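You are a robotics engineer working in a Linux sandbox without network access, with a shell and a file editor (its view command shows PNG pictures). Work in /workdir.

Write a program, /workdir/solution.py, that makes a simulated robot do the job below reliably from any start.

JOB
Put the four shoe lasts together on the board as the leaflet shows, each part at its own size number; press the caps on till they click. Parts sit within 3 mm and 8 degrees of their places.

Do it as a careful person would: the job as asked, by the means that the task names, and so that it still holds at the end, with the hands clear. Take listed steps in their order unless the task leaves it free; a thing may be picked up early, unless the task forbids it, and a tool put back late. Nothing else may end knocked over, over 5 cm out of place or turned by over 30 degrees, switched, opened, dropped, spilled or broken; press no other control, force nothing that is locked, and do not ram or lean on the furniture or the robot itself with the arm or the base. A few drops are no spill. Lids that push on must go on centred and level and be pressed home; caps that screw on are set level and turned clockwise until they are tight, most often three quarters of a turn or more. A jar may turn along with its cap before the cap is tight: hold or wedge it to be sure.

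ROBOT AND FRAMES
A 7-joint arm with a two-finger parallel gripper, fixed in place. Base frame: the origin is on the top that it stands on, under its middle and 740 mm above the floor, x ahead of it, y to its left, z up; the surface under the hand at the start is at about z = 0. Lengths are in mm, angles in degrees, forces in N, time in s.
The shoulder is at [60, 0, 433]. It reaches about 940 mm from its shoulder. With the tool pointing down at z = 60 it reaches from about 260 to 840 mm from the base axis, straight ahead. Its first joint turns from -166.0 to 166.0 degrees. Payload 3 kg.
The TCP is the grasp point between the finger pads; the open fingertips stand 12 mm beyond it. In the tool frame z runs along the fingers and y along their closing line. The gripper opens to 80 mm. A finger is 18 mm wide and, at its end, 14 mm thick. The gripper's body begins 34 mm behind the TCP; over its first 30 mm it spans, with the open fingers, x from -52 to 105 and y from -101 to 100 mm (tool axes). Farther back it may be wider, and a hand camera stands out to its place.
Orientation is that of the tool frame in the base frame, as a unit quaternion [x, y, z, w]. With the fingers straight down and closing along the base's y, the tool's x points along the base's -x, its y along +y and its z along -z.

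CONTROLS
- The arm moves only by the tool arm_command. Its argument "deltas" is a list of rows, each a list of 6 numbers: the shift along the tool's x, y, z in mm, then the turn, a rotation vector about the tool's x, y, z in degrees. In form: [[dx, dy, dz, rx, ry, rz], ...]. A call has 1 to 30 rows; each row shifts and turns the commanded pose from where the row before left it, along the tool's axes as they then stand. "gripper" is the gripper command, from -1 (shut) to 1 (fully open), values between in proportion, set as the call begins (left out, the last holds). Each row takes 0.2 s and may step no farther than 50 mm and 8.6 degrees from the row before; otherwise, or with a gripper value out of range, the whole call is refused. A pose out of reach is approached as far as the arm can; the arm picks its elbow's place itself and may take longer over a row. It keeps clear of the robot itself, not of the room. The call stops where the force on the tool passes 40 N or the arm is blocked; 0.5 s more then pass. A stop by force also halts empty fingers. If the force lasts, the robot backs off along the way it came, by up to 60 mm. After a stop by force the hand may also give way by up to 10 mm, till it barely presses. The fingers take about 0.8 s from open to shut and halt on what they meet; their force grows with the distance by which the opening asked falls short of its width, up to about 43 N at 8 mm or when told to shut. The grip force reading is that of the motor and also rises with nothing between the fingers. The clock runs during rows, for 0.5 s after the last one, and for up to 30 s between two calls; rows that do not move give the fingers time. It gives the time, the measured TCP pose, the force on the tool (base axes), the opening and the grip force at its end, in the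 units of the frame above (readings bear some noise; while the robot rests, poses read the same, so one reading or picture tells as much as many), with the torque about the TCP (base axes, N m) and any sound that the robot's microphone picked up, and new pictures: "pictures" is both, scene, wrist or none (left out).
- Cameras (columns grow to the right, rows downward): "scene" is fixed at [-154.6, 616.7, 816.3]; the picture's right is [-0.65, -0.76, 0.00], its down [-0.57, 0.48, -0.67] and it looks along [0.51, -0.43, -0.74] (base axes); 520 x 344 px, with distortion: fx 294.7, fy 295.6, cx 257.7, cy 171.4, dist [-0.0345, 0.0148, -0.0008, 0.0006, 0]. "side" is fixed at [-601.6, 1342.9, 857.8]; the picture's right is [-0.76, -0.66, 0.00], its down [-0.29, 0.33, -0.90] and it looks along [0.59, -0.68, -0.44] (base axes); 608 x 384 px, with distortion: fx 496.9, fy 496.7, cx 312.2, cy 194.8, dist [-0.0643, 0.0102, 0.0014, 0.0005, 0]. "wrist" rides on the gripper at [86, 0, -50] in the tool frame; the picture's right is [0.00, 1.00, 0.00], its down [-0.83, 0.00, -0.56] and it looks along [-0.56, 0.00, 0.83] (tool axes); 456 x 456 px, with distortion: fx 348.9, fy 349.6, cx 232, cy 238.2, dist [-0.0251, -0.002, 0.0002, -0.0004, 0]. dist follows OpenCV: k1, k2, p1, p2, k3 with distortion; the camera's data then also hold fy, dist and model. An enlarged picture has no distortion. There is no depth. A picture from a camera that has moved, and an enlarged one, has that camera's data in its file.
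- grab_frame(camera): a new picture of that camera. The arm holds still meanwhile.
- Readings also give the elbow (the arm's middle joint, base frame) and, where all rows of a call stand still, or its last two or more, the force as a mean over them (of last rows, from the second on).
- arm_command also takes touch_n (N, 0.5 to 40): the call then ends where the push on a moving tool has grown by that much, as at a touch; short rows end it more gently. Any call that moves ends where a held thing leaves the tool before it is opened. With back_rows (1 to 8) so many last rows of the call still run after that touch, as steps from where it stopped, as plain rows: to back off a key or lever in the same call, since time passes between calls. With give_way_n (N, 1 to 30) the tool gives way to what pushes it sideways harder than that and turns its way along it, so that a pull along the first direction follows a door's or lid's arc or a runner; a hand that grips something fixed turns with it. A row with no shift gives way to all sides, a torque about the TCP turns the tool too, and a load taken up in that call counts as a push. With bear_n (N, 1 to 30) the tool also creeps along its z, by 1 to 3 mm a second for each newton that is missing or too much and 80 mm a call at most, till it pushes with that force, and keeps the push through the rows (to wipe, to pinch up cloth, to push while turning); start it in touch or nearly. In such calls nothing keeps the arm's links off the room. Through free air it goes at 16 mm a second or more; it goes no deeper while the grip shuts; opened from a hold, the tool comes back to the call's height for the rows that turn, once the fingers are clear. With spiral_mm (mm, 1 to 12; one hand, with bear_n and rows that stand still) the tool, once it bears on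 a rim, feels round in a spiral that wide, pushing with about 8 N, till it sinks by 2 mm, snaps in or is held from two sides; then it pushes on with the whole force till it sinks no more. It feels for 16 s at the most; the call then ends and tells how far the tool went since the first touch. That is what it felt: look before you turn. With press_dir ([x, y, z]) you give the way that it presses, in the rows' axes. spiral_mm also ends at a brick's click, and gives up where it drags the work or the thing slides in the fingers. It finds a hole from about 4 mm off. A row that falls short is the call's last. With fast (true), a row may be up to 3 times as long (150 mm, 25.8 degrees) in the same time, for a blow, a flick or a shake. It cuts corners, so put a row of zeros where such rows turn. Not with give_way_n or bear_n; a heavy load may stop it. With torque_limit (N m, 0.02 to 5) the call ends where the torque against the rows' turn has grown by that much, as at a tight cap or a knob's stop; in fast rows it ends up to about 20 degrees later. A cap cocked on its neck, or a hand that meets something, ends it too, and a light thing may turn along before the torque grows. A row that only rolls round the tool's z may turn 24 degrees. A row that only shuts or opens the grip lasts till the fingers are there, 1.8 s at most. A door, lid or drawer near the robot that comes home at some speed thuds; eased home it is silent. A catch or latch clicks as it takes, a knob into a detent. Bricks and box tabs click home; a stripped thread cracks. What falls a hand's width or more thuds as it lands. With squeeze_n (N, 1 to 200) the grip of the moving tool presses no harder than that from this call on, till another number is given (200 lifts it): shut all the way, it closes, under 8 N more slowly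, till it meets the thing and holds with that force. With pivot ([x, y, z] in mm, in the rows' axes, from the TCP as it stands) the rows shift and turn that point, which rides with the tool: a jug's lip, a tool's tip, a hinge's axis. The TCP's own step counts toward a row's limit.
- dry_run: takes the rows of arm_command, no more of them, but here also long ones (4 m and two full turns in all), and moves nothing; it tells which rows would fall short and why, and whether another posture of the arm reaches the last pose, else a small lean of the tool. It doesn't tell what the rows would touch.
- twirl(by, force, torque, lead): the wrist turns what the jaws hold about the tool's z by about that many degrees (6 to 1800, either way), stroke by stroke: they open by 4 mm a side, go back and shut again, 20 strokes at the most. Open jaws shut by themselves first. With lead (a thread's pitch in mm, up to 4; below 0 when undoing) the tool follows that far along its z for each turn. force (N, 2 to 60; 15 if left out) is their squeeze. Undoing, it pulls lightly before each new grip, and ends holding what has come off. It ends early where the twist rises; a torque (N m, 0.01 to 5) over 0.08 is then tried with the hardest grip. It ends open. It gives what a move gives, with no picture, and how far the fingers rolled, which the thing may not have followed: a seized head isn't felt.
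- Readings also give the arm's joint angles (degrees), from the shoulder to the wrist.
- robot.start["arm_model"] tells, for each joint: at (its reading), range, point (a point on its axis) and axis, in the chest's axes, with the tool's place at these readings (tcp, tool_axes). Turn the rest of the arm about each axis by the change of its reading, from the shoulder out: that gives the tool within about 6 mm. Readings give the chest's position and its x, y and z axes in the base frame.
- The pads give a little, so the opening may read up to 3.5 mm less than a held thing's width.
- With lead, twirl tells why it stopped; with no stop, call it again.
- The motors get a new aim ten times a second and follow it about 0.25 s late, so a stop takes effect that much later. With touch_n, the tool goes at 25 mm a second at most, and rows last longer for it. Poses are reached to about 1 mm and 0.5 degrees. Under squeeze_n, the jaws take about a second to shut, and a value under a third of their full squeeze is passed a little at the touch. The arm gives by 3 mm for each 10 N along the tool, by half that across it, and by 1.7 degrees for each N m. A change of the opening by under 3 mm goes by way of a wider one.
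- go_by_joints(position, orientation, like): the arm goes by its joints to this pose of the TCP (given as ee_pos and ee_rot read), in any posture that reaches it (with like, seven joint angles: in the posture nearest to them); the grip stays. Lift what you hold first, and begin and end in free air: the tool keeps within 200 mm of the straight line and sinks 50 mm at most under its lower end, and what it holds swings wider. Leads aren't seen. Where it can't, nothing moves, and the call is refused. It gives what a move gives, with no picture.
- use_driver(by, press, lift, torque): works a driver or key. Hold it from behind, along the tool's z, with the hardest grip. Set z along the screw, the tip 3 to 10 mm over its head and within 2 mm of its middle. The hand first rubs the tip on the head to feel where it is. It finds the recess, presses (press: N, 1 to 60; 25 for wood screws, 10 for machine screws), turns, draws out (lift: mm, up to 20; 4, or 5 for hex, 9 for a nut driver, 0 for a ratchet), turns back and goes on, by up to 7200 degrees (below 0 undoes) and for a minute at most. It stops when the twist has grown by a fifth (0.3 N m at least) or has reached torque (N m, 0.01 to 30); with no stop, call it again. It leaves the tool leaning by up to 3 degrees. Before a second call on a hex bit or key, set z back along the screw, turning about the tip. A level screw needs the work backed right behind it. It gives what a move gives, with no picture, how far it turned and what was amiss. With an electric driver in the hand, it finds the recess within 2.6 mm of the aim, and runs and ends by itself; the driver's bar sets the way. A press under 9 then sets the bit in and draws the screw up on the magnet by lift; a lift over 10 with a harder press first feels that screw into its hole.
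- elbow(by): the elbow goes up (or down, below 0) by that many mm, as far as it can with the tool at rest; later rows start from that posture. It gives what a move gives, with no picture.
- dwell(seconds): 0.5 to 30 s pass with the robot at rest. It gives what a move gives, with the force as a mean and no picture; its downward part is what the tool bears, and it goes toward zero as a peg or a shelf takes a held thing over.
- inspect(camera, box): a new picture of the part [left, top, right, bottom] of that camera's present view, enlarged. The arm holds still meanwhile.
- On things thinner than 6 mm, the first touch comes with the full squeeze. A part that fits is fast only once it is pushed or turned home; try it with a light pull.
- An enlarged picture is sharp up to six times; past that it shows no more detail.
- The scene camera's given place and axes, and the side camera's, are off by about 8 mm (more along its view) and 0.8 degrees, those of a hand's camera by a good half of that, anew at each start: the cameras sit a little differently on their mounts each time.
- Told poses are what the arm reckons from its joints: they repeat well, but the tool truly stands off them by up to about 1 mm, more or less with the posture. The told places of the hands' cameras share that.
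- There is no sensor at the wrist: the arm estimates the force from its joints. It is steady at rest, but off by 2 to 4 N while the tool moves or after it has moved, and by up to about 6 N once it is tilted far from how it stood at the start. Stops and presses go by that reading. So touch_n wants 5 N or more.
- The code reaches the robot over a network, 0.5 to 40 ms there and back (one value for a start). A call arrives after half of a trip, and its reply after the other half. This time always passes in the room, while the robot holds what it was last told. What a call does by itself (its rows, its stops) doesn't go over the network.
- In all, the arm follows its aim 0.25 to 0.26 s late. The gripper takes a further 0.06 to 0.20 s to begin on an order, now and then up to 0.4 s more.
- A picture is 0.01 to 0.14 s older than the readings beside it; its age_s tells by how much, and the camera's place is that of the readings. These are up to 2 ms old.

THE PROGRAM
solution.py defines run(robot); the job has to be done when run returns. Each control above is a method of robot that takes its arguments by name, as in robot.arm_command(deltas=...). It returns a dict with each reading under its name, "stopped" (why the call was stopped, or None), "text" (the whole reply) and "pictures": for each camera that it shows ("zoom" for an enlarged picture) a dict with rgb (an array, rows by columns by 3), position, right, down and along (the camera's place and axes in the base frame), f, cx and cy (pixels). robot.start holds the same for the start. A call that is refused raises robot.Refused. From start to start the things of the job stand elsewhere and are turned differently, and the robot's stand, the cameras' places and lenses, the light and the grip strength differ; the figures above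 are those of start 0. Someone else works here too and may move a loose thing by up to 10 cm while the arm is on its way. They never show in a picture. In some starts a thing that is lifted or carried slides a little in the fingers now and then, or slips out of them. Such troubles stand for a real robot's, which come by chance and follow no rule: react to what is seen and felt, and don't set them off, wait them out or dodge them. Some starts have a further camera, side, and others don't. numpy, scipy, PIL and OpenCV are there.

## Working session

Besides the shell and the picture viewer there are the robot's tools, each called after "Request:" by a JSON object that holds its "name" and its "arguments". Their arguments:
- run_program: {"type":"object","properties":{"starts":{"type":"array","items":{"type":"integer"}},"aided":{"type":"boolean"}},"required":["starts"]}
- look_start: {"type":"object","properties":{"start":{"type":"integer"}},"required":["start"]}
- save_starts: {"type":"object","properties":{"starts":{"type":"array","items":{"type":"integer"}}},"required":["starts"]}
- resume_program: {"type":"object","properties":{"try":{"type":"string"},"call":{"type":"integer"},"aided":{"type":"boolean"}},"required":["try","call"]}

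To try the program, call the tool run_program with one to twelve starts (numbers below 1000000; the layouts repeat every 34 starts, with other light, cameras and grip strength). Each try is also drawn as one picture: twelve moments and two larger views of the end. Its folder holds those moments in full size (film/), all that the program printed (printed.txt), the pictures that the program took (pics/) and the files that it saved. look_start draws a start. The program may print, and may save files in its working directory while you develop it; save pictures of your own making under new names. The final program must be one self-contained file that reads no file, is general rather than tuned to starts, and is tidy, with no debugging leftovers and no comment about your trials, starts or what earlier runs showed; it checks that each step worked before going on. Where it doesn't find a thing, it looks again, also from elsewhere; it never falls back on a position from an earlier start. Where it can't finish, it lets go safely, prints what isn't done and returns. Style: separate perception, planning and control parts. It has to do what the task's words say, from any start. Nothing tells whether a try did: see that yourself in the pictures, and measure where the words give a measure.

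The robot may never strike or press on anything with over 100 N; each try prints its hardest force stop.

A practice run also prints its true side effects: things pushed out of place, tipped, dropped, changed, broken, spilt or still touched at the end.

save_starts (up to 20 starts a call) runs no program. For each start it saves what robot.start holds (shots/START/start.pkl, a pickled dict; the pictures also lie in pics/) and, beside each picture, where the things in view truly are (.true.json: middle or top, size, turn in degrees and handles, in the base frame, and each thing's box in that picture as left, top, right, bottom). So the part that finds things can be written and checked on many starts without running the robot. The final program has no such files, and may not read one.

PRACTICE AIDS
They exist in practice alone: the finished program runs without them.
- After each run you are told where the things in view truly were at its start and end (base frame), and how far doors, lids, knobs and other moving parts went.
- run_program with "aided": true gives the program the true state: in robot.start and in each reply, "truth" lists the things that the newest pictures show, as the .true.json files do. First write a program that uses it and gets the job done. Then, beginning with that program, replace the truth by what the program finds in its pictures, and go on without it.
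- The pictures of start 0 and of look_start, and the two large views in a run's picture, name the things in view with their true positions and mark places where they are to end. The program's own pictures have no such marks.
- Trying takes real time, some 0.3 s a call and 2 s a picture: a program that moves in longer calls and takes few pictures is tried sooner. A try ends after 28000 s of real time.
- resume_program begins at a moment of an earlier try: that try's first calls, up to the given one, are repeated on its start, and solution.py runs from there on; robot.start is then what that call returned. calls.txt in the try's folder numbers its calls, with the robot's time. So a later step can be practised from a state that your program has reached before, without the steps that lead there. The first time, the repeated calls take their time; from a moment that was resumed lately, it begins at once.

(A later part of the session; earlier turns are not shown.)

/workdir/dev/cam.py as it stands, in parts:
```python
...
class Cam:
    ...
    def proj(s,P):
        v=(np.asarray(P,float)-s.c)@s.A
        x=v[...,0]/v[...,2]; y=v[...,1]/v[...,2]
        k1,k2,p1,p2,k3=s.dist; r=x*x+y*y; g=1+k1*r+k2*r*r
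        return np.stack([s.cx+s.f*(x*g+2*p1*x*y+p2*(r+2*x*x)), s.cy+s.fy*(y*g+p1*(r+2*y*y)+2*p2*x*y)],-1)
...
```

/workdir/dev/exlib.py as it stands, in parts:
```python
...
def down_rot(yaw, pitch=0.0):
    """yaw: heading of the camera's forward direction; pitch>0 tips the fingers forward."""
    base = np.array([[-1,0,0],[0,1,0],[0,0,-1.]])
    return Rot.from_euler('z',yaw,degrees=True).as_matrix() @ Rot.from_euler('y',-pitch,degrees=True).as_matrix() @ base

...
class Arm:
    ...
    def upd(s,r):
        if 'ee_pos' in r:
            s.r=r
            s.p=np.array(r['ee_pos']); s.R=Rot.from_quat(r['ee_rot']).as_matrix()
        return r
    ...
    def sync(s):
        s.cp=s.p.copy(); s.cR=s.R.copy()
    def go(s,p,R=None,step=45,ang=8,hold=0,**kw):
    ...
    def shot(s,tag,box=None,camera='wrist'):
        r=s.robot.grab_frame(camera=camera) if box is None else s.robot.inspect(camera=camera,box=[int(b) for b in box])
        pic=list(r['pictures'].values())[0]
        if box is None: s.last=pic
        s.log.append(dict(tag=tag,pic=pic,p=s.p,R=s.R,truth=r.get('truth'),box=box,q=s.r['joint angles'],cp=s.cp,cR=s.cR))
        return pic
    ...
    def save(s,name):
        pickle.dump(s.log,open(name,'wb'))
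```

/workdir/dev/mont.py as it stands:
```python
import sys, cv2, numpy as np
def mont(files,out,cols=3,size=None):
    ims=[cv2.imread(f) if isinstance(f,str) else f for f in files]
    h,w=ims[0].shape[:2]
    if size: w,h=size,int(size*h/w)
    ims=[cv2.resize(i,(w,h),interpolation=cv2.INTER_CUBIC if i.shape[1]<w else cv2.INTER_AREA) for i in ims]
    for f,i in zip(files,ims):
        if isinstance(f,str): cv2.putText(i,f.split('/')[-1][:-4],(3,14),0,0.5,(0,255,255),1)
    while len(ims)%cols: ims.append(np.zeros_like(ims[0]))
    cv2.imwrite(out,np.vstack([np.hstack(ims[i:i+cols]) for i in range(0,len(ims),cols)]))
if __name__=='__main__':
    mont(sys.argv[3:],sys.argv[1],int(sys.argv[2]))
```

Request:
{"name": "run_program", "arguments": {"starts": [18], "aided": true}}

```text
start 18: the program ran to its end; ended at 24 s after 65 calls; force stops 0; side effects: none; picture: runs/007_start18/film.png
truly, at the start (base frame, mm): heel block middle [300.0, -593.0, 30.0], turned 98.0 degrees; last forepart middle [342.0, 276.0, 25.0], turned 26.0 degrees; heel block middle [220.0, 237.0, 32.0], turned 20.0 degrees; last forepart middle [196.0, -339.0, 27.0], turned 69.0 degrees; heel block middle [406.0, -348.0, 33.0], turned -68.0 degrees; last forepart middle [614.0, 253.0, 28.0], turned 78.0 degrees; heel block middle [216.0, 386.0, 35.0], turned 157.0 degrees; last forepart middle [472.0, -446.0, 30.0], turned 111.0 degrees; size cap middle [156.0, 74.0, 6.0], turned -70.0 degrees; size cap middle [299.0, -331.0, 6.0], turned -124.0 degrees; size cap middle [62.0, -359.0, 6.0], turned 58.0 degrees; leaflet middle [577.0, -95.0, 133.0], turned -89.0 degrees
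truly, at the end (base frame, mm): heel block middle [300.0, -593.0, 30.0], turned 98.0 degrees; last forepart middle [342.0, 276.0, 25.0], turned 26.0 degrees; heel block middle [220.0, 237.0, 32.0], turned 20.0 degrees; last forepart middle [196.0, -339.0, 27.0], turned 69.0 degrees; heel block middle [406.0, -348.0, 33.0], turned -68.0 degrees; last forepart middle [614.0, 253.0, 28.0], turned 78.0 degrees; heel block middle [216.0, 386.0, 35.0], turned 157.0 degrees; last forepart middle [472.0, -446.0, 30.0], turned 111.0 degrees; size cap middle [156.0, 74.0, 6.0], turned -70.0 degrees; size cap middle [299.0, -331.0, 6.0], turned -124.0 degrees; size cap middle [62.0, -359.0, 6.0], turned 58.0 degrees; size cap middle [498.0, 298.0, 6.0], turned -159.0 degrees; leaflet middle [577.0, -95.0, 133.0], turned -89.0 degrees
re reaches the last pose from here; it does with the tool turned by [3.0, 14.0, 5.0] degrees about the base axes)
(159, -143) 125 40 13 every row is in reach
(159, -143) 125 55 13 every row is in reach
(169, 151) 0 0 10 would fall short: row 7, 8, 9, 10 (row 7: the arm would meet the robot's body; short by 4.0 mm and 0.0 degrees; no clear posture reaches the last pose from here; it does with the tool turned by [0.0, 30.0, 0.0] degrees about the base axes)
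(169, 151) 0 -15 10 would fall short: row 9, 10 (row 9: the arm would meet the robot's body; short by 7.0 mm and 0.0 degrees; no clear posture reaches the last pose from here; it does with the tool turned by [0.0, 15.0, 0.0] degrees about the base axes)
(169, 151) 0 -25 10 would fall short: row 10 (row 10: the arm would meet the robot's body; short by 5.0 mm and 0.0 degrees; no clear posture reaches the last pose from here; it does with the tool turned by [-10.0, 11.0, 5.0] degrees about the base axes)
(169, 151) 0 -40 11 every row is in reach
(169, 151) 54 -25 11 would fall short: row 9, 10, 11 (row 9: the arm would meet the robot's body; short by 16.0 mm and 0.0 degrees; no clear posture reaches the last pose from here)
(169, 151) 54 -40 11 would fall short: row 9, 10, 11 (row 9: the arm would meet the robot's body; short by 5.0 mm and 0.0 degrees; no clear posture reaches the last pose from here; it does with the tool turned by [-27.0, -1.0, 14.0] degrees about the base axes)
(169, 151) 180 25 14 would fall short: row 14 (row 14: the arm would meet the robot's body; short by 13.0 mm and 0.0 degrees; no clear posture reaches the last pose from here; it does with the tool turned by [0.0, 15.0, 0.0] degrees about the base axes)
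(169, 151) 180 40 14 every row is in reach
(169, 151) 180 55 14 every row is in reach
(169, 151) 234 25 15 would fall short: row 13, 14, 15 (row 13: the arm would meet the robot's body; short by 17.0 mm and 0.0 degrees; no clear posture reaches the last pose from here)
(169, 151) 234 40 16 would fall short: row 14, 15, 16 (row 14: the arm would meet the robot's body; short by 7.0 mm and 0.0 degrees; no clear posture reaches the last pose from here; it does with the tool turned by [-24.0, 17.0, 0.0] degrees about the base axes)
(169, 151) 234 55 16 would fall short: row 15, 16 (row 15: the arm would meet the robot's body; short by 17.0 mm and 0.0 degrees; no clear posture reaches the last pose from here; it does with the tool turned by [-12.0, 1.0, 9.0] degrees about the base axes)
```

```bash
cd /workdir; cut -c1-250 runs/007_start18/printed.txt | sed 's/would fall short//; s/degrees about the base axes//; s/no clear posture reaches the last pose from here/NOPOST/'; python3 - <<'E'
import pickle,sys,cv2,numpy as np
sys.path.insert(0,'dev')
from mont import mont
L=pickle.load(open('runs/007_start18/ex4.pkl','rb'))
mont([l['pic']['rgb'][...,::-1] for l in L],'pics/a.png',3,600)
E
```

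```text
go [ 420 -250  380] err [-0.9 -0.7  0.1] [ 0.25  0.05 -0.13] F [-0.2, 0.1, 0.2] w 79.9 j [10.8, -21.1, -44.6, 142.7, -18.0, 54.2, 9.0] t 1.4
go [ 250 -480  380] err [-0.9 -0.6 -0.6] [ 0.14 -0.21 -0.1 ] F [0.1, 0.4, 0.7] w 79.9 j [5.5, -6.7, -73.1, 128.8, -7.6, 53.5, -2.8] t 3.3
[ 183.028 -550.528  407.58 ]
side [-22.4, 21.2, -58.2, 135.1, -11.9, -4.9, -51.7] [174.1, -609.3, 339.4]
side2 [-7.3, 35.8, -64.8, 126.8, 74.7, 6.6, 58.9] [174.2, -608.4, 339.6]
front [-17.2, 25.0, -55.7, 132.6, 37.1, -2.8, -2.5] [173.7, -609.4, 339.5]
back [-94.8, 12.0, 11.4, 126.0, -80.9, 12.0, -89.4] [174.2, -609.2, 339.9]
go [ 420 -250  380] err [-1.3  1.2  0.7] [-0.08  0.14  0.45] F [0.2, 0.2, -0.3] w 79.9 j [-54.9, -16.4, 19.8, 143.4, 6.8, 52.3, -10.4] t 19.1
go [400  80 330] err [-3.   1.6  2.1] [-0.03  0.34  0.21] F [0.6, -1.0, 2.0] w 79.9 j [-19.9, -32.3, 36.3, 160.9, 24.6, 49.3, -15.1] t 21.2
go [330  80 200] err [-3.4  0.6  2.1] [-0.02 -0.06  0.59] F [-2.5, -0.4, 3.2] w 79.9 j [-31.8, 4.5, 46.2, 154.1, -0.5, 57.7, 5.3] t 22.7
go [330 120 130] err [-3.8  1.4  1.9] [0.32 0.32 0.16] F [-1.1, -1.0, 2.1] w 79.9 j [-20.2, 30.6, 38.7, 141.5, -18.9, 62.6, 18.2] t 23.9
(156, 74) 0 0 10 : row 7, 8, 9, 10 (row 7: the arm would meet the robot's body; short by 17.0 mm and 0.0 degrees; NOPOST)
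(156, 74) 0 -15 10 : row 7, 8, 9, 10 (row 7: the arm would meet the robot's body; short by 4.0 mm and 0.0 degrees; NOPOST)
(156, 74) 0 -25 10 : row 8, 9, 10 (row 8: the arm would meet the robot's body; short by 12.0 mm and 0.0 degrees; NOPOST; it does with the tool turned by [-19.0, 21.0, 9.0] degrees about the ba
(156, 74) 0 -40 11 : row 10, 11 (row 10: the arm would meet the robot's body; short by 5.0 mm and 0.0 degrees; NOPOST; it does with the tool turned by [-8.0, 11.0, 7.0] degrees about the base 
(156, 74) 38 -25 11 : row 9, 10, 11 (row 9: the arm would meet the robot's body; short by 17.0 mm and 0.0 degrees; NOPOST)
(156, 74) 38 -40 11 : row 10, 11 (row 10: the arm would meet the robot's body; short by 21.0 mm and 0.0 degrees; NOPOST; it does with the tool turned by [-18.0, 24.0, 0.0] degrees about the ba
(156, 74) 180 25 14 : row 14 (row 14: the arm would meet the robot's body; short by 27.0 mm and 0.0 degrees; NOPOST; it does with the tool turned by [0.0, 30.0, 0.0] degrees about the base axe
(156, 74) 180 40 14 : row 14 (row 14: the arm would meet the robot's body; short by 7.0 mm and 0.0 degrees; NOPOST; it does with the tool turned by [-8.0, 11.0, 7.0] degrees about the base axe
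(156, 74) 180 55 14 every row is in reach
(156, 74) 218 25 15 : row 13, 14, 15 (row 13: the arm would meet the robot's body; short by 3.0 mm and 0.0 degrees; NOPOST)
(156, 74) 218 40 15 : row 14, 15 (row 14: the arm would meet the robot's body; short by 22.0 mm and 0.0 degrees; NOPOST; it does with the tool turned by [-18.0, 24.0, 0.0] degrees about the ba
(156, 74) 218 55 15 : row 14, 15 (row 14: the arm would meet the robot's body; short by 13.0 mm and 0.0 degrees; NOPOST; it does with the tool turned by [-9.0, 12.0, 0.0] degrees about the bas
(159, 117) 0 0 10 : row 7, 8, 9, 10 (row 7: the arm would meet the robot's body; short by 4.0 mm and 0.0 degrees; NOPOST; it does with the tool turned by [0.0, 30.0, 0.0] degrees about the bas
(159, 117) 0 -15 10 : row 9, 10 (row 9: the arm would meet the robot's body; short by 17.0 mm and 0.0 degrees; NOPOST; it does with the tool turned by [0.0, 15.0, 0.0] degrees about the base a
(159, 117) 0 -25 10 : row 10 (row 10: the arm would meet the robot's body; short by 7.0 mm and 0.0 degrees; NOPOST; it does with the tool turned by [-10.0, 11.0, 5.0] degrees about the base ax
(159, 117) 0 -40 11 every row is in reach
(159, 117) 50 -25 11 : row 9, 10, 11 (row 9: the arm would meet the robot's body; short by 19.0 mm and 0.0 degrees; NOPOST)
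(159, 117) 50 -40 11 : row 9, 10, 11 (row 9: the arm would meet the robot's body; short by 10.0 mm and 0.0 degrees; NOPOST; it does with the tool turned by [-23.0, 19.0, 0.0] degrees about the
(159, 117) 180 25 14 : row 14 (row 14: the arm would meet the robot's body; short by 27.0 mm and 0.0 degrees; NOPOST; it does with the tool turned by [0.0, 30.0, 0.0] degrees about the base ax
(159, 117) 180 40 14 : row 14 (row 14: the arm would meet the robot's body; short by 5.0 mm and 0.0 degrees; NOPOST; it does with the tool turned by [-8.0, 11.0, 7.0] degrees about the base ax
(159, 117) 180 55 14 every row is in reach
(159, 117) 230 25 15 : row 13, 14, 15 (row 13: the arm would meet the robot's body; short by 19.0 mm and 0.0 degrees; NOPOST)
(159, 117) 230 40 15 : row 13, 14, 15 (row 13: the arm would meet the robot's body; short by 10.0 mm and 0.0 degrees; NOPOST; it does with the tool turned by [-23.0, 19.0, 0.0] degrees about t
(159, 117) 230 55 16 : row 15, 16 (row 15: the arm would meet the robot's body; short by 30.0 mm and 0.0 degrees; NOPOST; it does with the tool turned by [-11.0, 10.0, 0.0] degrees about the b
(159, -143) 0 0 10 : row 8, 9, 10 (row 8: the arm would meet the robot's body; short by 30.0 mm and 0.0 degrees; NOPOST; it does with the tool turned by [0.0, 30.0, 0.0] degrees about the base
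(159, -143) 0 -15 10 : row 9, 10 (row 9: the arm would meet the robot's body; short by 4.0 mm and 0.0 degrees; NOPOST; it does with the tool turned by [0.0, 15.0, 0.0] degrees about the base a
(159, -143) 0 -25 10 : row 10 (row 10: the arm would meet the robot's body; short by 3.0 mm and 0.0 degrees; NOPOST; it does with the tool turned by [-10.0, 11.0, 5.0] degrees about the base a
(159, -143) 0 -40 11 every row is in reach
(159, -143) -55 -25 12 : row 12 (row 12: the arm would meet the robot's body; short by 8.0 mm and 0.0 degrees; NOPOST; it does with the tool turned by [3.0, 14.0, 5.0] degrees about the base a
(159, -143) -55 -40 12 every row is in reach
(159, -143) 180 25 14 : row 14 (row 14: the arm would meet the robot's body; short by 23.0 mm and 0.0 degrees; NOPOST; it does with the tool turned by [14.0, 0.0, -6.0] degrees about the base 
(159, -143) 180 40 14 : row 14 (row 14: the arm would meet the robot's body; short by 3.0 mm and 0.0 degrees; NOPOST; it does with the tool turned by [11.0, 0.0, -10.0] degrees about the base 
(159, -143) 180 55 14 every row is in reach
(159, -143) 125 25 13 : row 13 (row 13: the arm would meet the robot's body; short by 23.0 mm and 0.0 degrees; NOPOST; it does with the tool turned by [3.0, 14.0, 5.0] degrees about the base a
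(159, -143) 125 40 13 every row is in reach
(159, -143) 125 55 13 every row is in reach
(169, 151) 0 0 10 : row 7, 8, 9, 10 (row 7: the arm would meet the robot's body; short by 4.0 mm and 0.0 degrees; NOPOST; it does with the tool turned by [0.0, 30.0, 0.0] degrees about the bas
(169, 151) 0 -15 10 : row 9, 10 (row 9: the arm would meet the robot's body; short by 7.0 mm and 0.0 degrees; NOPOST; it does with the tool turned by [0.0, 15.0, 0.0] degrees about the base ax
(169, 151) 0 -25 10 : row 10 (row 10: the arm would meet the robot's body; short by 5.0 mm and 0.0 degrees; NOPOST; it does with the tool turned by [-10.0, 11.0, 5.0] degrees about the base ax
(169, 151) 0 -40 11 every row is in reach
(169, 151) 54 -25 11 : row 9, 10, 11 (row 9: the arm would meet the robot's body; short by 16.0 mm and 0.0 degrees; NOPOST)
(169, 151) 54 -40 11 : row 9, 10, 11 (row 9: the arm would meet the robot's body; short by 5.0 mm and 0.0 degrees; NOPOST; it does with the tool turned by [-27.0, -1.0, 14.0] degrees about the
(169, 151) 180 25 14 : row 14 (row 14: the arm would meet the robot's body; short by 13.0 mm and 0.0 degrees; NOPOST; it does with the tool turned by [0.0, 15.0, 0.0] degrees about the base ax
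(169, 151) 180 40 14 every row is in reach
(169, 151) 180 55 14 every row is in reach
(169, 151) 234 25 15 : row 13, 14, 15 (row 13: the arm would meet the robot's body; short by 17.0 mm and 0.0 degrees; NOPOST)
(169, 151) 234 40 16 : row 14, 15, 16 (row 14: the arm would meet the robot's body; short by 7.0 mm and 0.0 degrees; NOPOST; it does with the tool turned by [-24.0, 17.0, 0.0] degrees about th
(169, 151) 234 55 16 : row 15, 16 (row 15: the arm would meet the robot's body; short by 17.0 mm and 0.0 degrees; NOPOST; it does with the tool turned by [-12.0, 1.0, 9.0] degrees about the ba
```

View /workdir/pics/a.png

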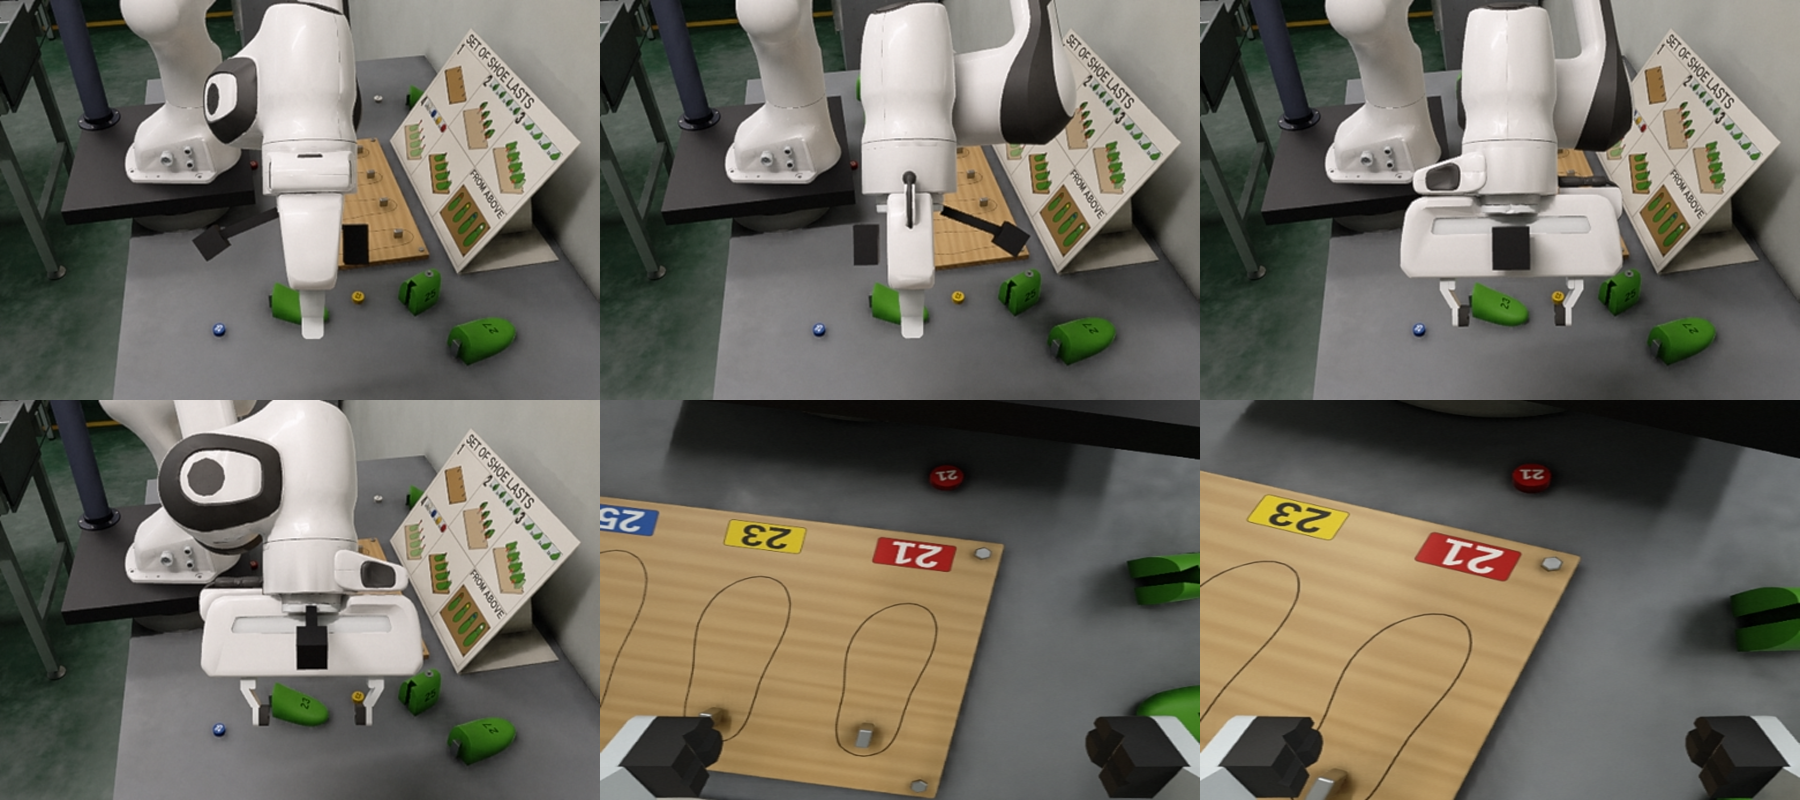

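```bash
cd /workdir; cat > dev/t7.py <<'E'
import sys; sys.path.insert(0,'dev')
from cam import *
from mont import mont
L=pickle.load(open('runs/007_start18/ex4.pkl','rb'))
def plane(cam,R,t,o,u,v,ur,vr,res=.35):
    U,V=np.meshgrid(np.arange(*ur,res),np.arange(vr[1],vr[0],-res))
    P=(np.array(o)+U[...,None]*np.array(u)+V[...,None]*np.array(v))@R.T+t
    uv=cam.proj(P).astype(np.float32); im=cv2.remap(cam.rgb[...,::-1].copy(),uv[...,0],uv[...,1],cv2.INTER_CUBIC)
    im=(255*(im/255.)**.6).astype(np.uint8)
    for k in range(int(np.ceil(ur[0]/20)*20),ur[1],20):
        x=int((k-ur[0])/res); cv2.putText(im,str(k),(x-6,20),0,.4,(0,255,255)); im[::6,x]=(0,0,255)
    for k in range(int(np.ceil(vr[0]/20)*20)+20,vr[1],20):
        y=int((vr[1]-k)/res); cv2.putText(im,str(k),(2,y+4),0,.4,(0,255,255)); im[y,::6]=(0,0,255)
    return im
ims=[]
for i,u,o in ((1,[1,0,0],[0,0,0]),(2,[0,1,0],[0,0,0])):
    l=L[i]; ims.append(plane(Cam(l['pic']),l['R'],l['p'],o,u,[0,0,-1],(-150,150),(-40,300)))
mont(ims,'pics/a.png',2)
E
python3 dev/t7.py
```

```text
(no output)
```

View /workdir/pics/a.png

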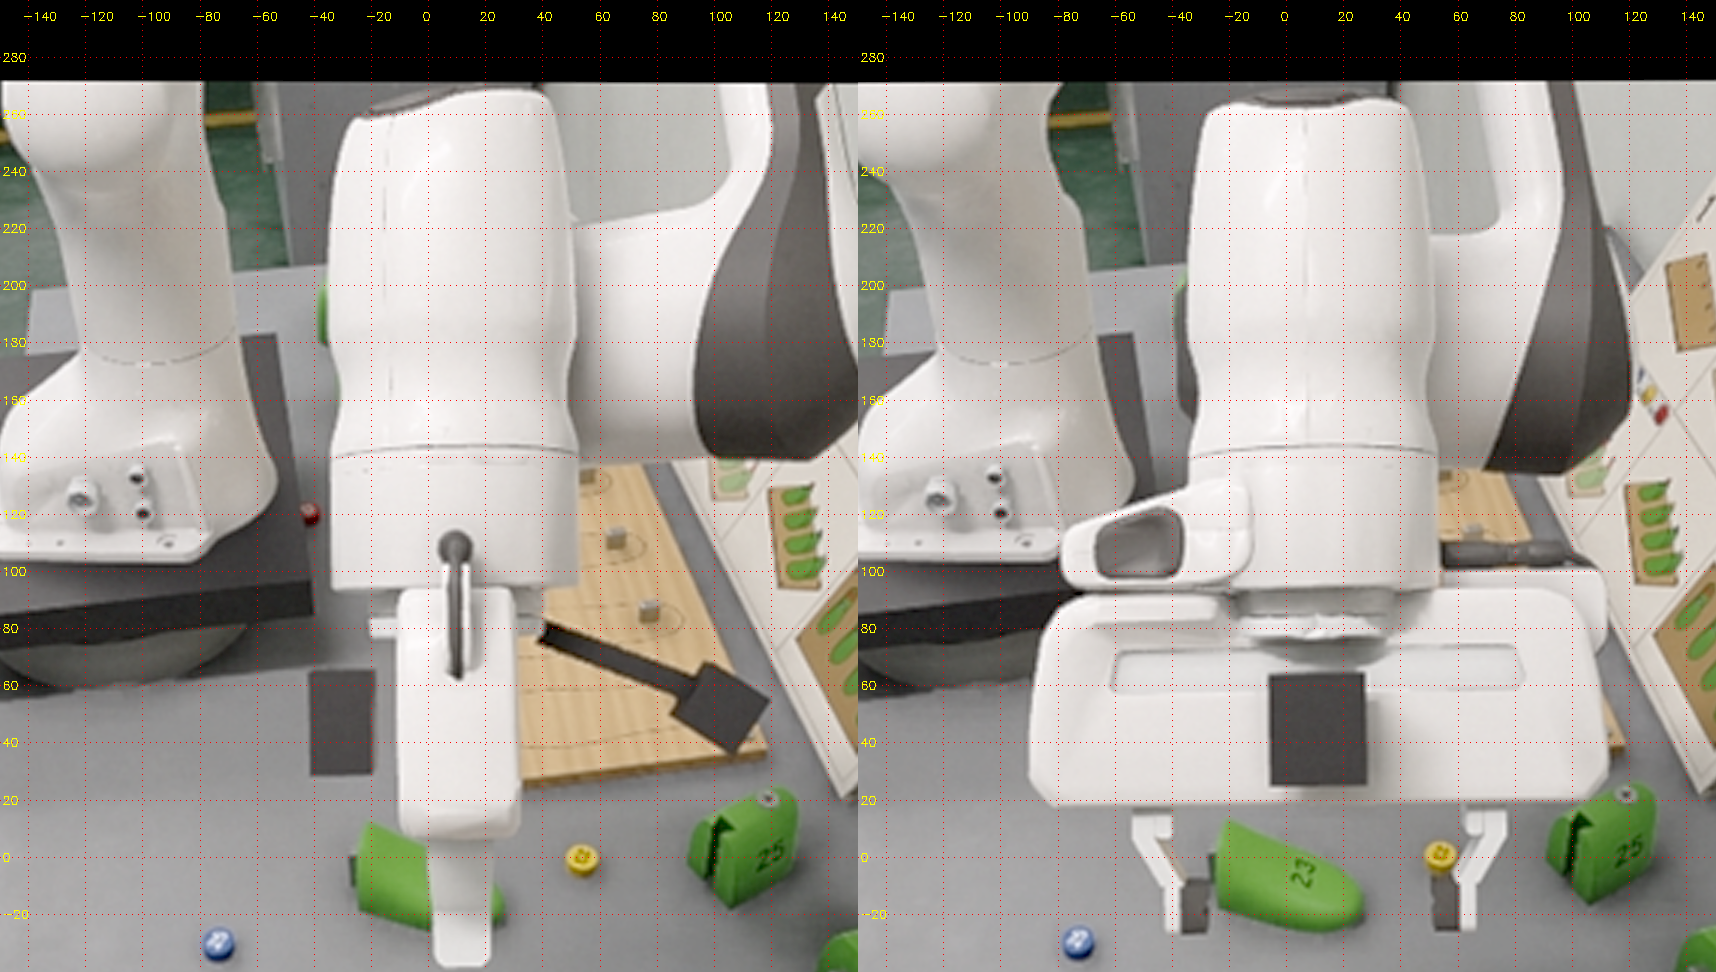

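```bash
cd /workdir; cat > dev/ex5.py <<'E'
def hd(a): return np.array([np.cos(np.radians(a)),np.sin(np.radians(a)),0])
def say(a,tag): print(tag,'|',a.r['text'].replace('\n',' ')[:420])
def down(a,dz,step,**kw):
    n=int(np.ceil(abs(dz)/step)); d=a.cR.T@np.array([0,0,-dz/n])
    r=a.upd(a.robot.arm_command(deltas=[[*map(float,d),0,0,0]]*n,**kw))
    if r['stopped']: a.sync()
    else: a.cp=a.cp+[0,0,-dz]
    say(a,'down')
    return r['stopped']
def run(robot):
    a=Arm(robot); Z=np.array([0,0,1.])
    a.go([450,-200,250],down_rot(0)); a.go([400,300,220],down_rot(30))
    O=np.array([361.4,126.7,15.]); L=23*20/3
    # heel 23, camera on the slot side
    g=np.array([68.77,434.25,0])+hd(238)*-30
    a.go(g+Z*140,down_rot(58)); a.go(g+Z*36,step=20,hold=2); a.shot('pre')
    a.go(a.cp,hold=5,gripper=-1); a.shot('closed')
    a.go(g+Z*150); a.shot('lift')
    p=O+[30,0,36]
    a.go([p[0],p[1],150],down_rot(0)); a.go(p+Z*27,hold=2); a.shot('hover')
    down(a,30,3,touch_n=10); a.shot('in')
    a.go(a.cp,hold=5,gripper=0.4); a.go(a.cp+Z*90,gripper=.4); a.shot('placed')
    # forepart 23
    g=np.array([404,-376,0])+hd(-85)*(-41.5+22)
    a.go([420,-150,160],down_rot(45),gripper=1); a.go(g+Z*140,down_rot(95),hold=2); a.shot('fpre')
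    a.go(g+Z*26,step=20,hold=2); a.shot('fpre')
    a.go(a.cp,hold=5,gripper=-1); a.shot('fclosed')
    a.go(g+Z*150); a.shot('flift')
    p=O+[-22-.6,0,26]
    a.go([420,-150,160],down_rot(45)); a.go([p[0],p[1]-46,150],down_rot(0)); a.go(p+[0,-46,62],hold=2); a.shot('fside')
    a.go(p+Z*62,hold=2); a.shot('fhover')
    s=down(a,64,3,touch_n=6); a.shot('fin')
    if a.p[2]>p[2]+10:
        r=a.upd(robot.arm_command(deltas=[[0.]*6]*3,bear_n=10,spiral_mm=3)); a.sync(); say(a,'spiral'); a.shot('fin')
        if a.p[2]>p[2]+3: down(a,a.p[2]-p[2]+2,3,touch_n=10); a.shot('fin')
    a.go(a.cp,hold=5,gripper=0.7); a.go(a.cp+Z*110); a.shot('fplaced')
    # cap
    g=np.array([603,-262,0.])
    a.go([480,-262,170],down_rot(-30),gripper=0); a.go(g+Z*80,hold=2); a.shot('cpre')
    a.go(g+Z*14.5,step=15,hold=2); a.shot('cpre')
    a.go(a.cp,hold=5,gripper=-1); a.shot('cclosed')
    a.go(g+Z*100); a.go([450,-200,160],down_rot(0)); 
    p=O+[.24*L,0,58.3+14]
    a.go([p[0],p[1],160]); a.go(p+Z*15,hold=2); a.shot('chover')
    for k in range(4):
        down(a,8 if k<2 else 4,1,touch_n=[6,10,15,15][k]); a.shot('cin')
        if 'click' in a.r['text']: break
    a.go(a.cp,hold=5,gripper=0); a.go(a.cp+Z*60); a.shot('cplaced')
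    a.save('ex5.pkl')
E
cat dev/exlib.py dev/ex5.py > solution.py
```

```text
(no output)
```

Request:
{"name": "run_program", "arguments": {"starts": [0], "aided": true}}

```text
start 0: the program ran to its end; ended at 75 s after 64 calls; force stops 0; side effects: none; picture: runs/008_start0/film.png
truly, at the start (base frame, mm): heel block middle [416.0, -269.0, 30.0], turned -24.0 degrees; last forepart middle [297.0, 326.0, 25.0], turned 175.0 degrees; heel block middle [85.0, 460.0, 32.0], turned -32.0 degrees; last forepart middle [404.0, -376.0, 27.0], turned 5.0 degrees; heel block middle [301.0, -373.0, 33.0], turned 92.0 degrees; last forepart middle [492.0, 475.0, 28.0], turned 70.0 degrees; heel block middle [469.0, 338.0, 35.0], turned -80.0 degrees; last forepart middle [280.0, -186.0, 30.0], turned 102.0 degrees; size cap middle [323.0, 552.0, 6.0], turned -30.0 degrees; size cap middle [603.0, -262.0, 6.0], turned 25.0 degrees; size cap middle [337.0, -262.0, 6.0], turned 104.0 degrees; size cap middle [72.0, 278.0, 6.0], turned 44.0 degrees
truly, at the end (base frame, mm): heel block middle [416.0, -269.0, 30.0], turned -24.0 degrees; last forepart middle [297.0, 326.0, 25.0], turned 175.0 degrees; heel block middle [388.0, 126.0, 49.0], turned -90.0 degrees; last forepart middle [307.0, 127.0, 64.0], turned -90.0 degrees; heel block middle [301.0, -373.0, 33.0], turned 92.0 degrees; last forepart middle [492.0, 478.0, 28.0], turned 76.0 degrees; heel block middle [461.0, 355.0, 35.0], turned -54.0 degrees; last forepart middle [280.0, -186.0, 30.0], turned 102.0 degrees; size cap middle [323.0, 552.0, 6.0], turned -30.0 degrees; size cap middle [417.0, 133.0, 83.0], turned 55.0 degrees; size cap middle [337.0, -262.0, 6.0], turned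 104.0 degrees; size cap middle [72.0, 278.0, 6.0], turned 44.0 degrees; leaflet middle [492.0, 287.0, 77.0], turned -101.0 degrees
1.0, 0.0, 0.0], [0.0, 1.0, 0.0], [0.0, 0.0, 1.0]] stopp
down | time: 68.2 ee_pos: [398.9, 127.0, 102.0] ee_rot: [-0.002, 1.0, 0.0, 0.001] contact_force: [0.4, -0.3, 0.6] wrist_torque: [-0.05, 0.01, -0.01] width: 19.0 gripper_force: 42.3 joint angles: [5.6, 23.5, 4.4, 154.8, -47.7, 2.4, 57.1] elbow: [260.0, 26.0, 690.1] joints allow a turn about the tool's z of: [150.0, -290.0] chest position: [-0.0, 0.1, 433.0] chest axes: [[1.0, 0.0, 0.0], [0.0, 1.0, 0.0], [0.0, 0.0, 1.0]] stop
down | time: 69.6 ee_pos: [399.1, 126.8, 100.7] ee_rot: [-0.002, 1.0, 0.002, 0.002] contact_force: [0.4, 0.6, 9.6] wrist_torque: [-0.01, 0.04, 0.06] width: 19.0 gripper_force: 42.9 joint angles: [5.9, 23.8, 3.9, 154.7, -47.9, 2.0, 57.2] elbow: [261.0, 26.0, 688.8] joints allow a turn about the tool's z of: [150.0, -290.0] chest position: [-0.0, 0.1, 433.0] chest axes: [[1.0, 0.0, 0.0001], [0.0, 1.0, 0.0], [-0.0001, 0.0, 1.0
down | time: 70.9 ee_pos: [399.2, 127.0, 99.1] ee_rot: [-0.003, 1.0, 0.003, 0.002] contact_force: [-0.1, -1.3, 16.4] wrist_torque: [0.22, 0.2, 0.07] width: 19.0 gripper_force: 43.5 joint angles: [6.2, 24.3, 3.5, 154.5, -48.2, 1.5, 57.3] elbow: [263.1, 27.1, 686.9] joints allow a turn about the tool's z of: [150.0, -290.0] chest position: [-0.1, 0.1, 433.0] chest axes: [[1.0, 0.0, 0.0002], [0.0, 1.0, 0.0001], [-0.0002, -0.00
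go [398.9 127.   94. ] err [0.4 0.4 6.1] [ 0.46 -0.11  0.  ] F [0.9, -0.9, 0.9] w 40.0 j [5.6, 24.0, 4.1, 154.6, -47.8, 1.6, 56.9] t 74.0
SHORT time: 74.0
ee_pos: [399.3, 127.4, 100.1]
ee_rot: [-0.002, 1.0, 0.004, 0.002]
contact_force: [0.9, -0.9, 0.9]
mean force: [0.9, -1.23, 0.73]
wrist_torque: [0.11, -0.04, -0.02]
width: 40.0
gripper_force: 0.1
joint angles: [5.6, 24.0, 4.1, 154.6, -47.8, 1.6, 56.9]
elbow: [261.9, 26.0, 688.1]
joints allow a turn about the tool's z of: [150.0, -290.0]
chest position: [-0.0, 0.1, 433.0]
chest axes: [[1.0, 0.0, 0.0], [0.0, 1.0, 0.0], [0.0, 0.0, 1.0]]
go [399.3 127.4 160.1] err [-1.  -0.7 -6.7] [-0.46  0.23 -0.46] F [-0.8, 0.1, -3.1] w 40.0 j [-12.7, 12.3, 25.5, 160.1, -31.1, 10.2, 43.3] t 74.9
SHORT time: 74.9
ee_pos: [398.3, 126.7, 153.4]
ee_rot: [0.002, 1.0, 0.0, 0.0]
contact_force: [-0.8, 0.1, -3.1]
wrist_torque: [-0.06, -0.1, -0.18]
width: 40.0
gripper_force: 0.0
joint angles: [-12.7, 12.3, 25.5, 160.1, -31.1, 10.2, 43.3]
elbow: [205.1, 3.9, 725.9]
joints allow a turn about the tool's z of: [150.0, -280.0]
chest position: [-0.0, 0.1, 433.0]
chest axes: [[1.0, 0.0, 0.0], [0.0, 1.0, 0.0], [0.0, 0.0, 1.0]]
```

```bash
cd /workdir; cut -c1-230 runs/008_start0/printed.txt | head -48
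```

```text
go [ 450 -200  250] err [ 0.4  0.  -0.2] [-0.23  0.11  0.  ] F [-1.7, 0.3, -1.0] w 79.9 j [-42.0, 0.8, 14.8, 149.1, -0.8, 30.1, -26.5] t 1.8
go [400 300 220] err [-0.3  0.6 -0.3] [ 0.03 -0.11 -0.2 ] F [-0.5, -1.3, -1.7] w 79.9 j [-7.5, 11.2, 46.4, 146.1, -18.0, 27.2, 24.6] t 4.8
go [ 84.7 459.7 140. ] err [-0.7 -0.3 -1.4] [-0.25 -0.27  0.15] F [-0.6, -0.7, -1.6] w 79.9 j [42.0, 29.4, 37.5, 139.7, -48.4, 24.0, 63.5] t 7.2
go [ 84.7 459.7  36. ] err [ 0.4 -0.5 -0.6] [-0.1  -0.06  0.15] F [-0.7, 0.5, 0.6] w 79.9 j [55.1, 45.2, 21.3, 130.0, -65.8, 16.5, 77.3] t 9.3
go [ 84.7 459.7  36. ] err [ 0.4 -0.5 -0.6] [-0.1  -0.06  0.15] F [-0.8, 0.3, 0.5] w 37.7 j [55.1, 45.2, 21.3, 130.0, -65.8, 16.5, 77.3] t 11.6
go [ 84.7 459.7 150. ] err [-0.2 -0.1 -0.6] [-0.1  -0.06  0.15] F [-0.8, 0.9, -2.2] w 37.7 j [40.4, 27.7, 39.5, 140.5, -45.9, 24.4, 61.7] t 12.8
go [391.4 126.7 150. ] err [ 0.1 -1.  -0.2] [ 0.11 -0.23  0.11] F [-1.8, 0.3, -2.6] w 37.7 j [-10.2, 12.4, 22.6, 161.0, -32.8, 8.6, 44.5] t 15.5
go [391.4 126.7  78. ] err [ 0.1 -0.3 -0.2] [0.   0.   0.11] F [-0.7, 0.2, -1.9] w 37.7 j [14.3, 28.7, -4.4, 153.1, -52.3, -2.7, 62.6] t 16.8
down | time: 19.6 ee_pos: [390.9, 126.4, 49.0] ee_rot: [0.0, 1.0, 0.0, -0.001] contact_force: [-1.0, 1.0, 0.8] wrist_torque: [-0.06, -0.14, 0.07] width: 37.7 gripper_force: 43.0 joint angles: [22.0, 35.4, -11.1, 150.2, -51.9, -8.2
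go [390.9 126.4  49. ] err [ 0.6 -0.6  0.2] [0. 0. 0.] F [-1.3, 0.7, -0.1] w 55.7 j [21.8, 35.4, -11.0, 150.2, -51.9, -8.1, 64.4] t 21.6
go [390.9 126.4 139. ] err [-0.2 -0.3  0.2] [-0.11 -0.11  0.  ] F [-0.4, 1.1, -1.9] w 55.7 j [-7.2, 14.9, 18.7, 159.8, -38.5, 7.7, 49.1] t 22.5
go [ 420 -150  160] err [ 0.4 -0.3  0. ] [-0.06 -0.15 -0.08] F [-0.6, 2.0, -0.9] w 79.7 j [-60.7, 14.4, 30.9, 155.3, -31.4, 14.1, -44.9] t 24.7
go [ 402.3 -356.6  140. ] err [ 0.3 -0.1  0.1] [ 0.25 -0.23 -0.06] F [-0.8, 1.2, -1.8] w 79.7 j [-85.4, 31.1, 33.7, 134.2, -41.7, 25.1, -111.8] t 27.0
go [ 402.3 -356.6   26. ] err [ 1.3 -0.1  0.2] [ 0.25 -0.23 -0.06] F [-1.9, 0.7, 0.8] w 79.7 j [-73.6, 47.9, 19.2, 124.3, -56.2, 16.8, -100.4] t 29.1
go [ 402.3 -356.6   26. ] err [ 1.3 -0.1  0.1] [ 0.25 -0.23 -0.06] F [-1.9, 0.8, 0.7] w 48.2 j [-73.6, 47.9, 19.1, 124.3, -56.2, 16.7, -100.4] t 31.3
go [ 402.3 -356.6  150. ] err [ 0.3  0.1 -0.6] [ 0.25 -0.23 -0.06] F [0.1, 1.1, -4.0] w 48.2 j [-87.0, 29.8, 35.6, 134.7, -40.4, 26.0, -112.7] t 32.4
go [ 420 -150  160] err [ 0.3  0.5 -0.1] [-0.17 -0.19  0.18] F [-0.8, -0.2, -2.5] w 48.2 j [-62.0, 14.6, 32.1, 155.3, -33.1, 14.3, -43.8] t 34.4
go [338.8  80.7 150. ] err [ 0.1 -0.2 -0.4] [-0.34 -0.34  0.  ] F [0.0, 0.6, -2.0] w 48.2 j [-9.0, 7.0, 13.3, 170.8, -42.2, 2.9, 46.3] t 36.1
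go [338.8  80.7 103. ] err [ 0.3  0.  -0.7] [0.11 0.   0.23] F [-1.3, -0.1, -2.5] w 48.2 j [16.8, 23.8, -16.8, 157.0, -90.8, -6.8, 92.0] t 37.5
go [338.8 126.7 103. ] err [ 0.5  0.1 -0.7] [-0.23 -0.34  0.11] F [0.5, -0.3, -2.6] w 48.2 j [17.1, 22.5, -8.1, 158.1, -77.4, -2.9, 86.8] t 38.8
down | time: 41.0 ee_pos: [339.2, 126.6, 84.8] ee_rot: [-0.001, 1.0, -0.001, 0.002] contact_force: [-0.9, -0.3, -2.8] wrist_torque: [-0.06, 0.0, 0.05] width: 48.2 gripper_force: 42.7 joint angles: [41.2, 31.3, -29.7, 154.4, -80.9,
spiral | time: 46.0 ee_pos: [336.1, 126.6, 74.7] ee_rot: [0.003, 1.0, 0.001, 0.004] contact_force: [-1.2, -0.2, 0.2] mean force: [-2.4, -0.56, 4.42] wrist_torque: [0.01, -0.11, 0.07] width: 48.2 gripper_force: 42.6 joint angles: [
down | time: 47.0 ee_pos: [336.1, 126.4, 74.5] ee_rot: [0.003, 1.0, 0.0, 0.004] contact_force: [-1.8, -0.2, 0.1] wrist_torque: [-0.07, -0.02, -0.12] width: 48.2 gripper_force: 42.3 joint angles: [48.3, 35.6, -34.5, 156.0, -70.7, -
go [336.1 126.4  74.5] err [ 0.   0.  -0.1] [0. 0. 0.] F [-0.4, -0.3, -0.9] w 68.0 j [48.3, 35.6, -34.5, 156.0, -70.7, -20.3, 89.1] t 49.4
go [336.1 126.4 184.5] err [-0.1 -0.5  0.3] [ 0.23 -0.    0.  ] F [-0.3, 1.1, -3.6] w 68.0 j [-17.3, -4.7, 47.6, 172.6, 18.5, 10.6, 12.4] t 51.2
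go [ 480 -262  170] err [-0.2 -0.2 -0.2] [ 0.11 -0.03  0.09] F [-0.9, -0.4, 0.0] w 40.0 j [-49.3, 21.0, 15.3, 137.5, -13.9, 22.8, 7.8] t 54.0
go [ 603. -262.   80.] err [0.  0.5 0.3] [ 0.11 -0.03  0.09] F [-1.6, 1.5, -1.4] w 40.0 j [-37.1, 45.1, 10.3, 110.6, -16.8, 25.7, 15.4] t 55.7
go [ 603.  -262.    14.5] err [0.8 0.5 0.4] [ 0.08 -0.14  0.09] F [-0.5, 0.6, -0.8] w 40.0 j [-34.9, 54.5, 7.9, 105.2, -17.5, 21.5, 15.9] t 57.6
go [ 603.  -262.    14.5] err [0.8 0.5 0.4] [ 0.08 -0.14  0.09] F [-0.5, 0.7, -0.8] w 19.0 j [-34.9, 54.5, 7.9, 105.2, -17.5, 21.5, 15.9] t 59.6
go [ 603. -262.  100.] err [0.1 0.6 0.3] [ 0.11 -0.03  0.09] F [-1.2, 0.9, -1.3] w 19.0 j [-38.0, 42.3, 11.4, 111.9, -16.8, 27.3, 15.3] t 60.5
go [ 450 -200  160] err [0.2 0.6 0.2] [ 0.23  0.   -0.11] F [1.1, 1.1, -1.5] w 19.0 j [-51.7, 17.4, 20.7, 147.5, -20.4, 17.3, -12.2] t 62.1
go [398.2 126.7 160. ] err [0.4 0.1 0.5] [-0.11 -0.11  0.23] F [-0.6, -0.1, -1.4] w 19.0 j [-13.8, 10.5, 27.6, 160.8, -27.0, 11.0, 39.8] t 64.2
go [398.2 126.7 102.3] err [ 0.6 -0.1  1.2] [ 0.   -0.23  0.23] F [0.2, -0.7, 3.6] w 19.0 j [5.2, 23.1, 4.7, 155.0, -47.6, 2.6, 56.9] t 65.5
down | time: 66.5 ee_pos: [399.0, 126.8, 103.3] ee_rot: [-0.002, 1.0, 0.0, 0.001] contact_force: [-0.6, -0.2, 1.9] wrist_torque: [-0.13, 0.0, 0.02] width: 19.0 gripper_force: 43.2 joint angles: [5.1, 23.2, 4.8, 154.9, -47.5, 2.7, 
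down | time: 68.2 ee_pos: [398.9, 127.0, 102.0] ee_rot: [-0.002, 1.0, 0.0, 0.001] contact_force: [0.4, -0.3, 0.6] wrist_torque: [-0.05, 0.01, -0.01] width: 19.0 gripper_force: 42.3 joint angles: [5.6, 23.5, 4.4, 154.8, -47.7, 2.4,
down | time: 69.6 ee_pos: [399.1, 126.8, 100.7] ee_rot: [-0.002, 1.0, 0.002, 0.002] contact_force: [0.4, 0.6, 9.6] wrist_torque: [-0.01, 0.04, 0.06] width: 19.0 gripper_force: 42.9 joint angles: [5.9, 23.8, 3.9, 154.7, -47.9, 2.0,
down | time: 70.9 ee_pos: [399.2, 127.0, 99.1] ee_rot: [-0.003, 1.0, 0.003, 0.002] contact_force: [-0.1, -1.3, 16.4] wrist_torque: [0.22, 0.2, 0.07] width: 19.0 gripper_force: 43.5 joint angles: [6.2, 24.3, 3.5, 154.5, -48.2, 1.5,
go [398.9 127.   94. ] err [0.4 0.4 6.1] [ 0.46 -0.11  0.  ] F [0.9, -0.9, 0.9] w 40.0 j [5.6, 24.0, 4.1, 154.6, -47.8, 1.6, 56.9] t 74.0
SHORT time: 74.0
ee_pos: [399.3, 127.4, 100.1]
ee_rot: [-0.002, 1.0, 0.004, 0.002]
contact_force: [0.9, -0.9, 0.9]
mean force: [0.9, -1.23, 0.73]
wrist_torque: [0.11, -0.04, -0.02]
width: 40.0
gripper_force: 0.1
joint angles: [5.6, 24.0, 4.1, 154.6, -47.8, 1.6, 56.9]
elbow: [261.9, 26.0, 688.1]
```

View /workdir/runs/008_start0/film.png

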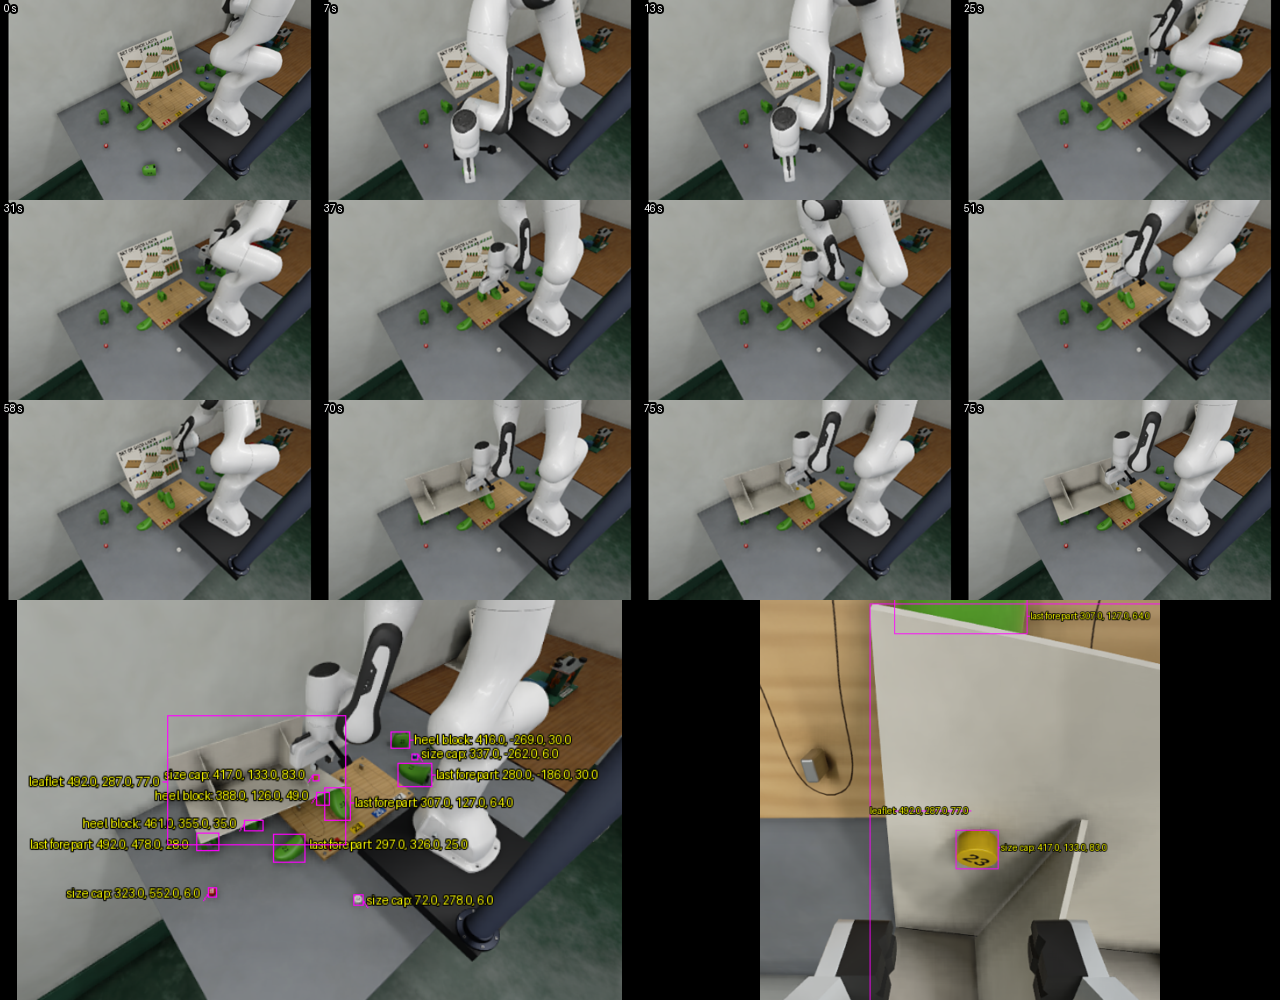

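```bash
cd /workdir; cat runs/008_start0/calls.txt | cut -c1-260 | sed -n 10,50p; python3 - <<'E'
import pickle,sys,cv2,numpy as np
sys.path.insert(0,'dev')
from mont import mont
L=pickle.load(open('runs/008_start0/ex5.pkl','rb'))
print([(i,l['tag']) for i,l in enumerate(L)])
mont([l['pic']['rgb'][...,::-1] for l in L[1:21]],'pics/a.png',5,380)
E
```

```text
10 15.5 s arm_command
11 16.8 s arm_command
12 16.8 s grab_frame
13 19.6 s arm_command
14 19.7 s grab_frame
15 21.6 s arm_command
16 22.5 s arm_command
17 22.5 s grab_frame
18 24.7 s arm_command
19 27.0 s arm_command
20 27.0 s grab_frame
21 29.1 s arm_command
22 29.1 s grab_frame
23 31.3 s arm_command
24 31.3 s grab_frame
25 32.4 s arm_command
26 32.4 s grab_frame
27 34.4 s arm_command
28 36.1 s arm_command
29 37.5 s arm_command
30 37.5 s grab_frame
31 38.8 s arm_command
32 38.8 s grab_frame
33 41.0 s arm_command
34 41.0 s grab_frame
35 46.0 s arm_command
36 46.0 s grab_frame
37 47.0 s arm_command
38 47.0 s grab_frame
39 49.4 s arm_command
40 51.2 s arm_command
41 51.2 s grab_frame
42 54.0 s arm_command
43 55.7 s arm_command
44 55.7 s grab_frame
45 57.6 s arm_command
46 57.6 s grab_frame
47 59.6 s arm_command
48 59.6 s grab_frame
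49 60.5 s arm_command
50 62.1 s arm_command
[(0, 'pre'), (1, 'closed'), (2, 'lift'), (3, 'hover'), (4, 'in'), (5, 'placed'), (6, 'fpre'), (7, 'fpre'), (8, 'fclosed'), (9, 'flift'), (10, 'fside'), (11, 'fhover'), (12, 'fin'), (13, 'fin'), (14, 'fin'), (15, 'fplaced'), (16, 'cpre'), (17, 'cpre'), (18, 'cclosed'), (19, 'chover'), (20, 'cin'), (21, 'cin'), (22, 'cin'), (23, 'cin'), (24, 'cplaced')]
```

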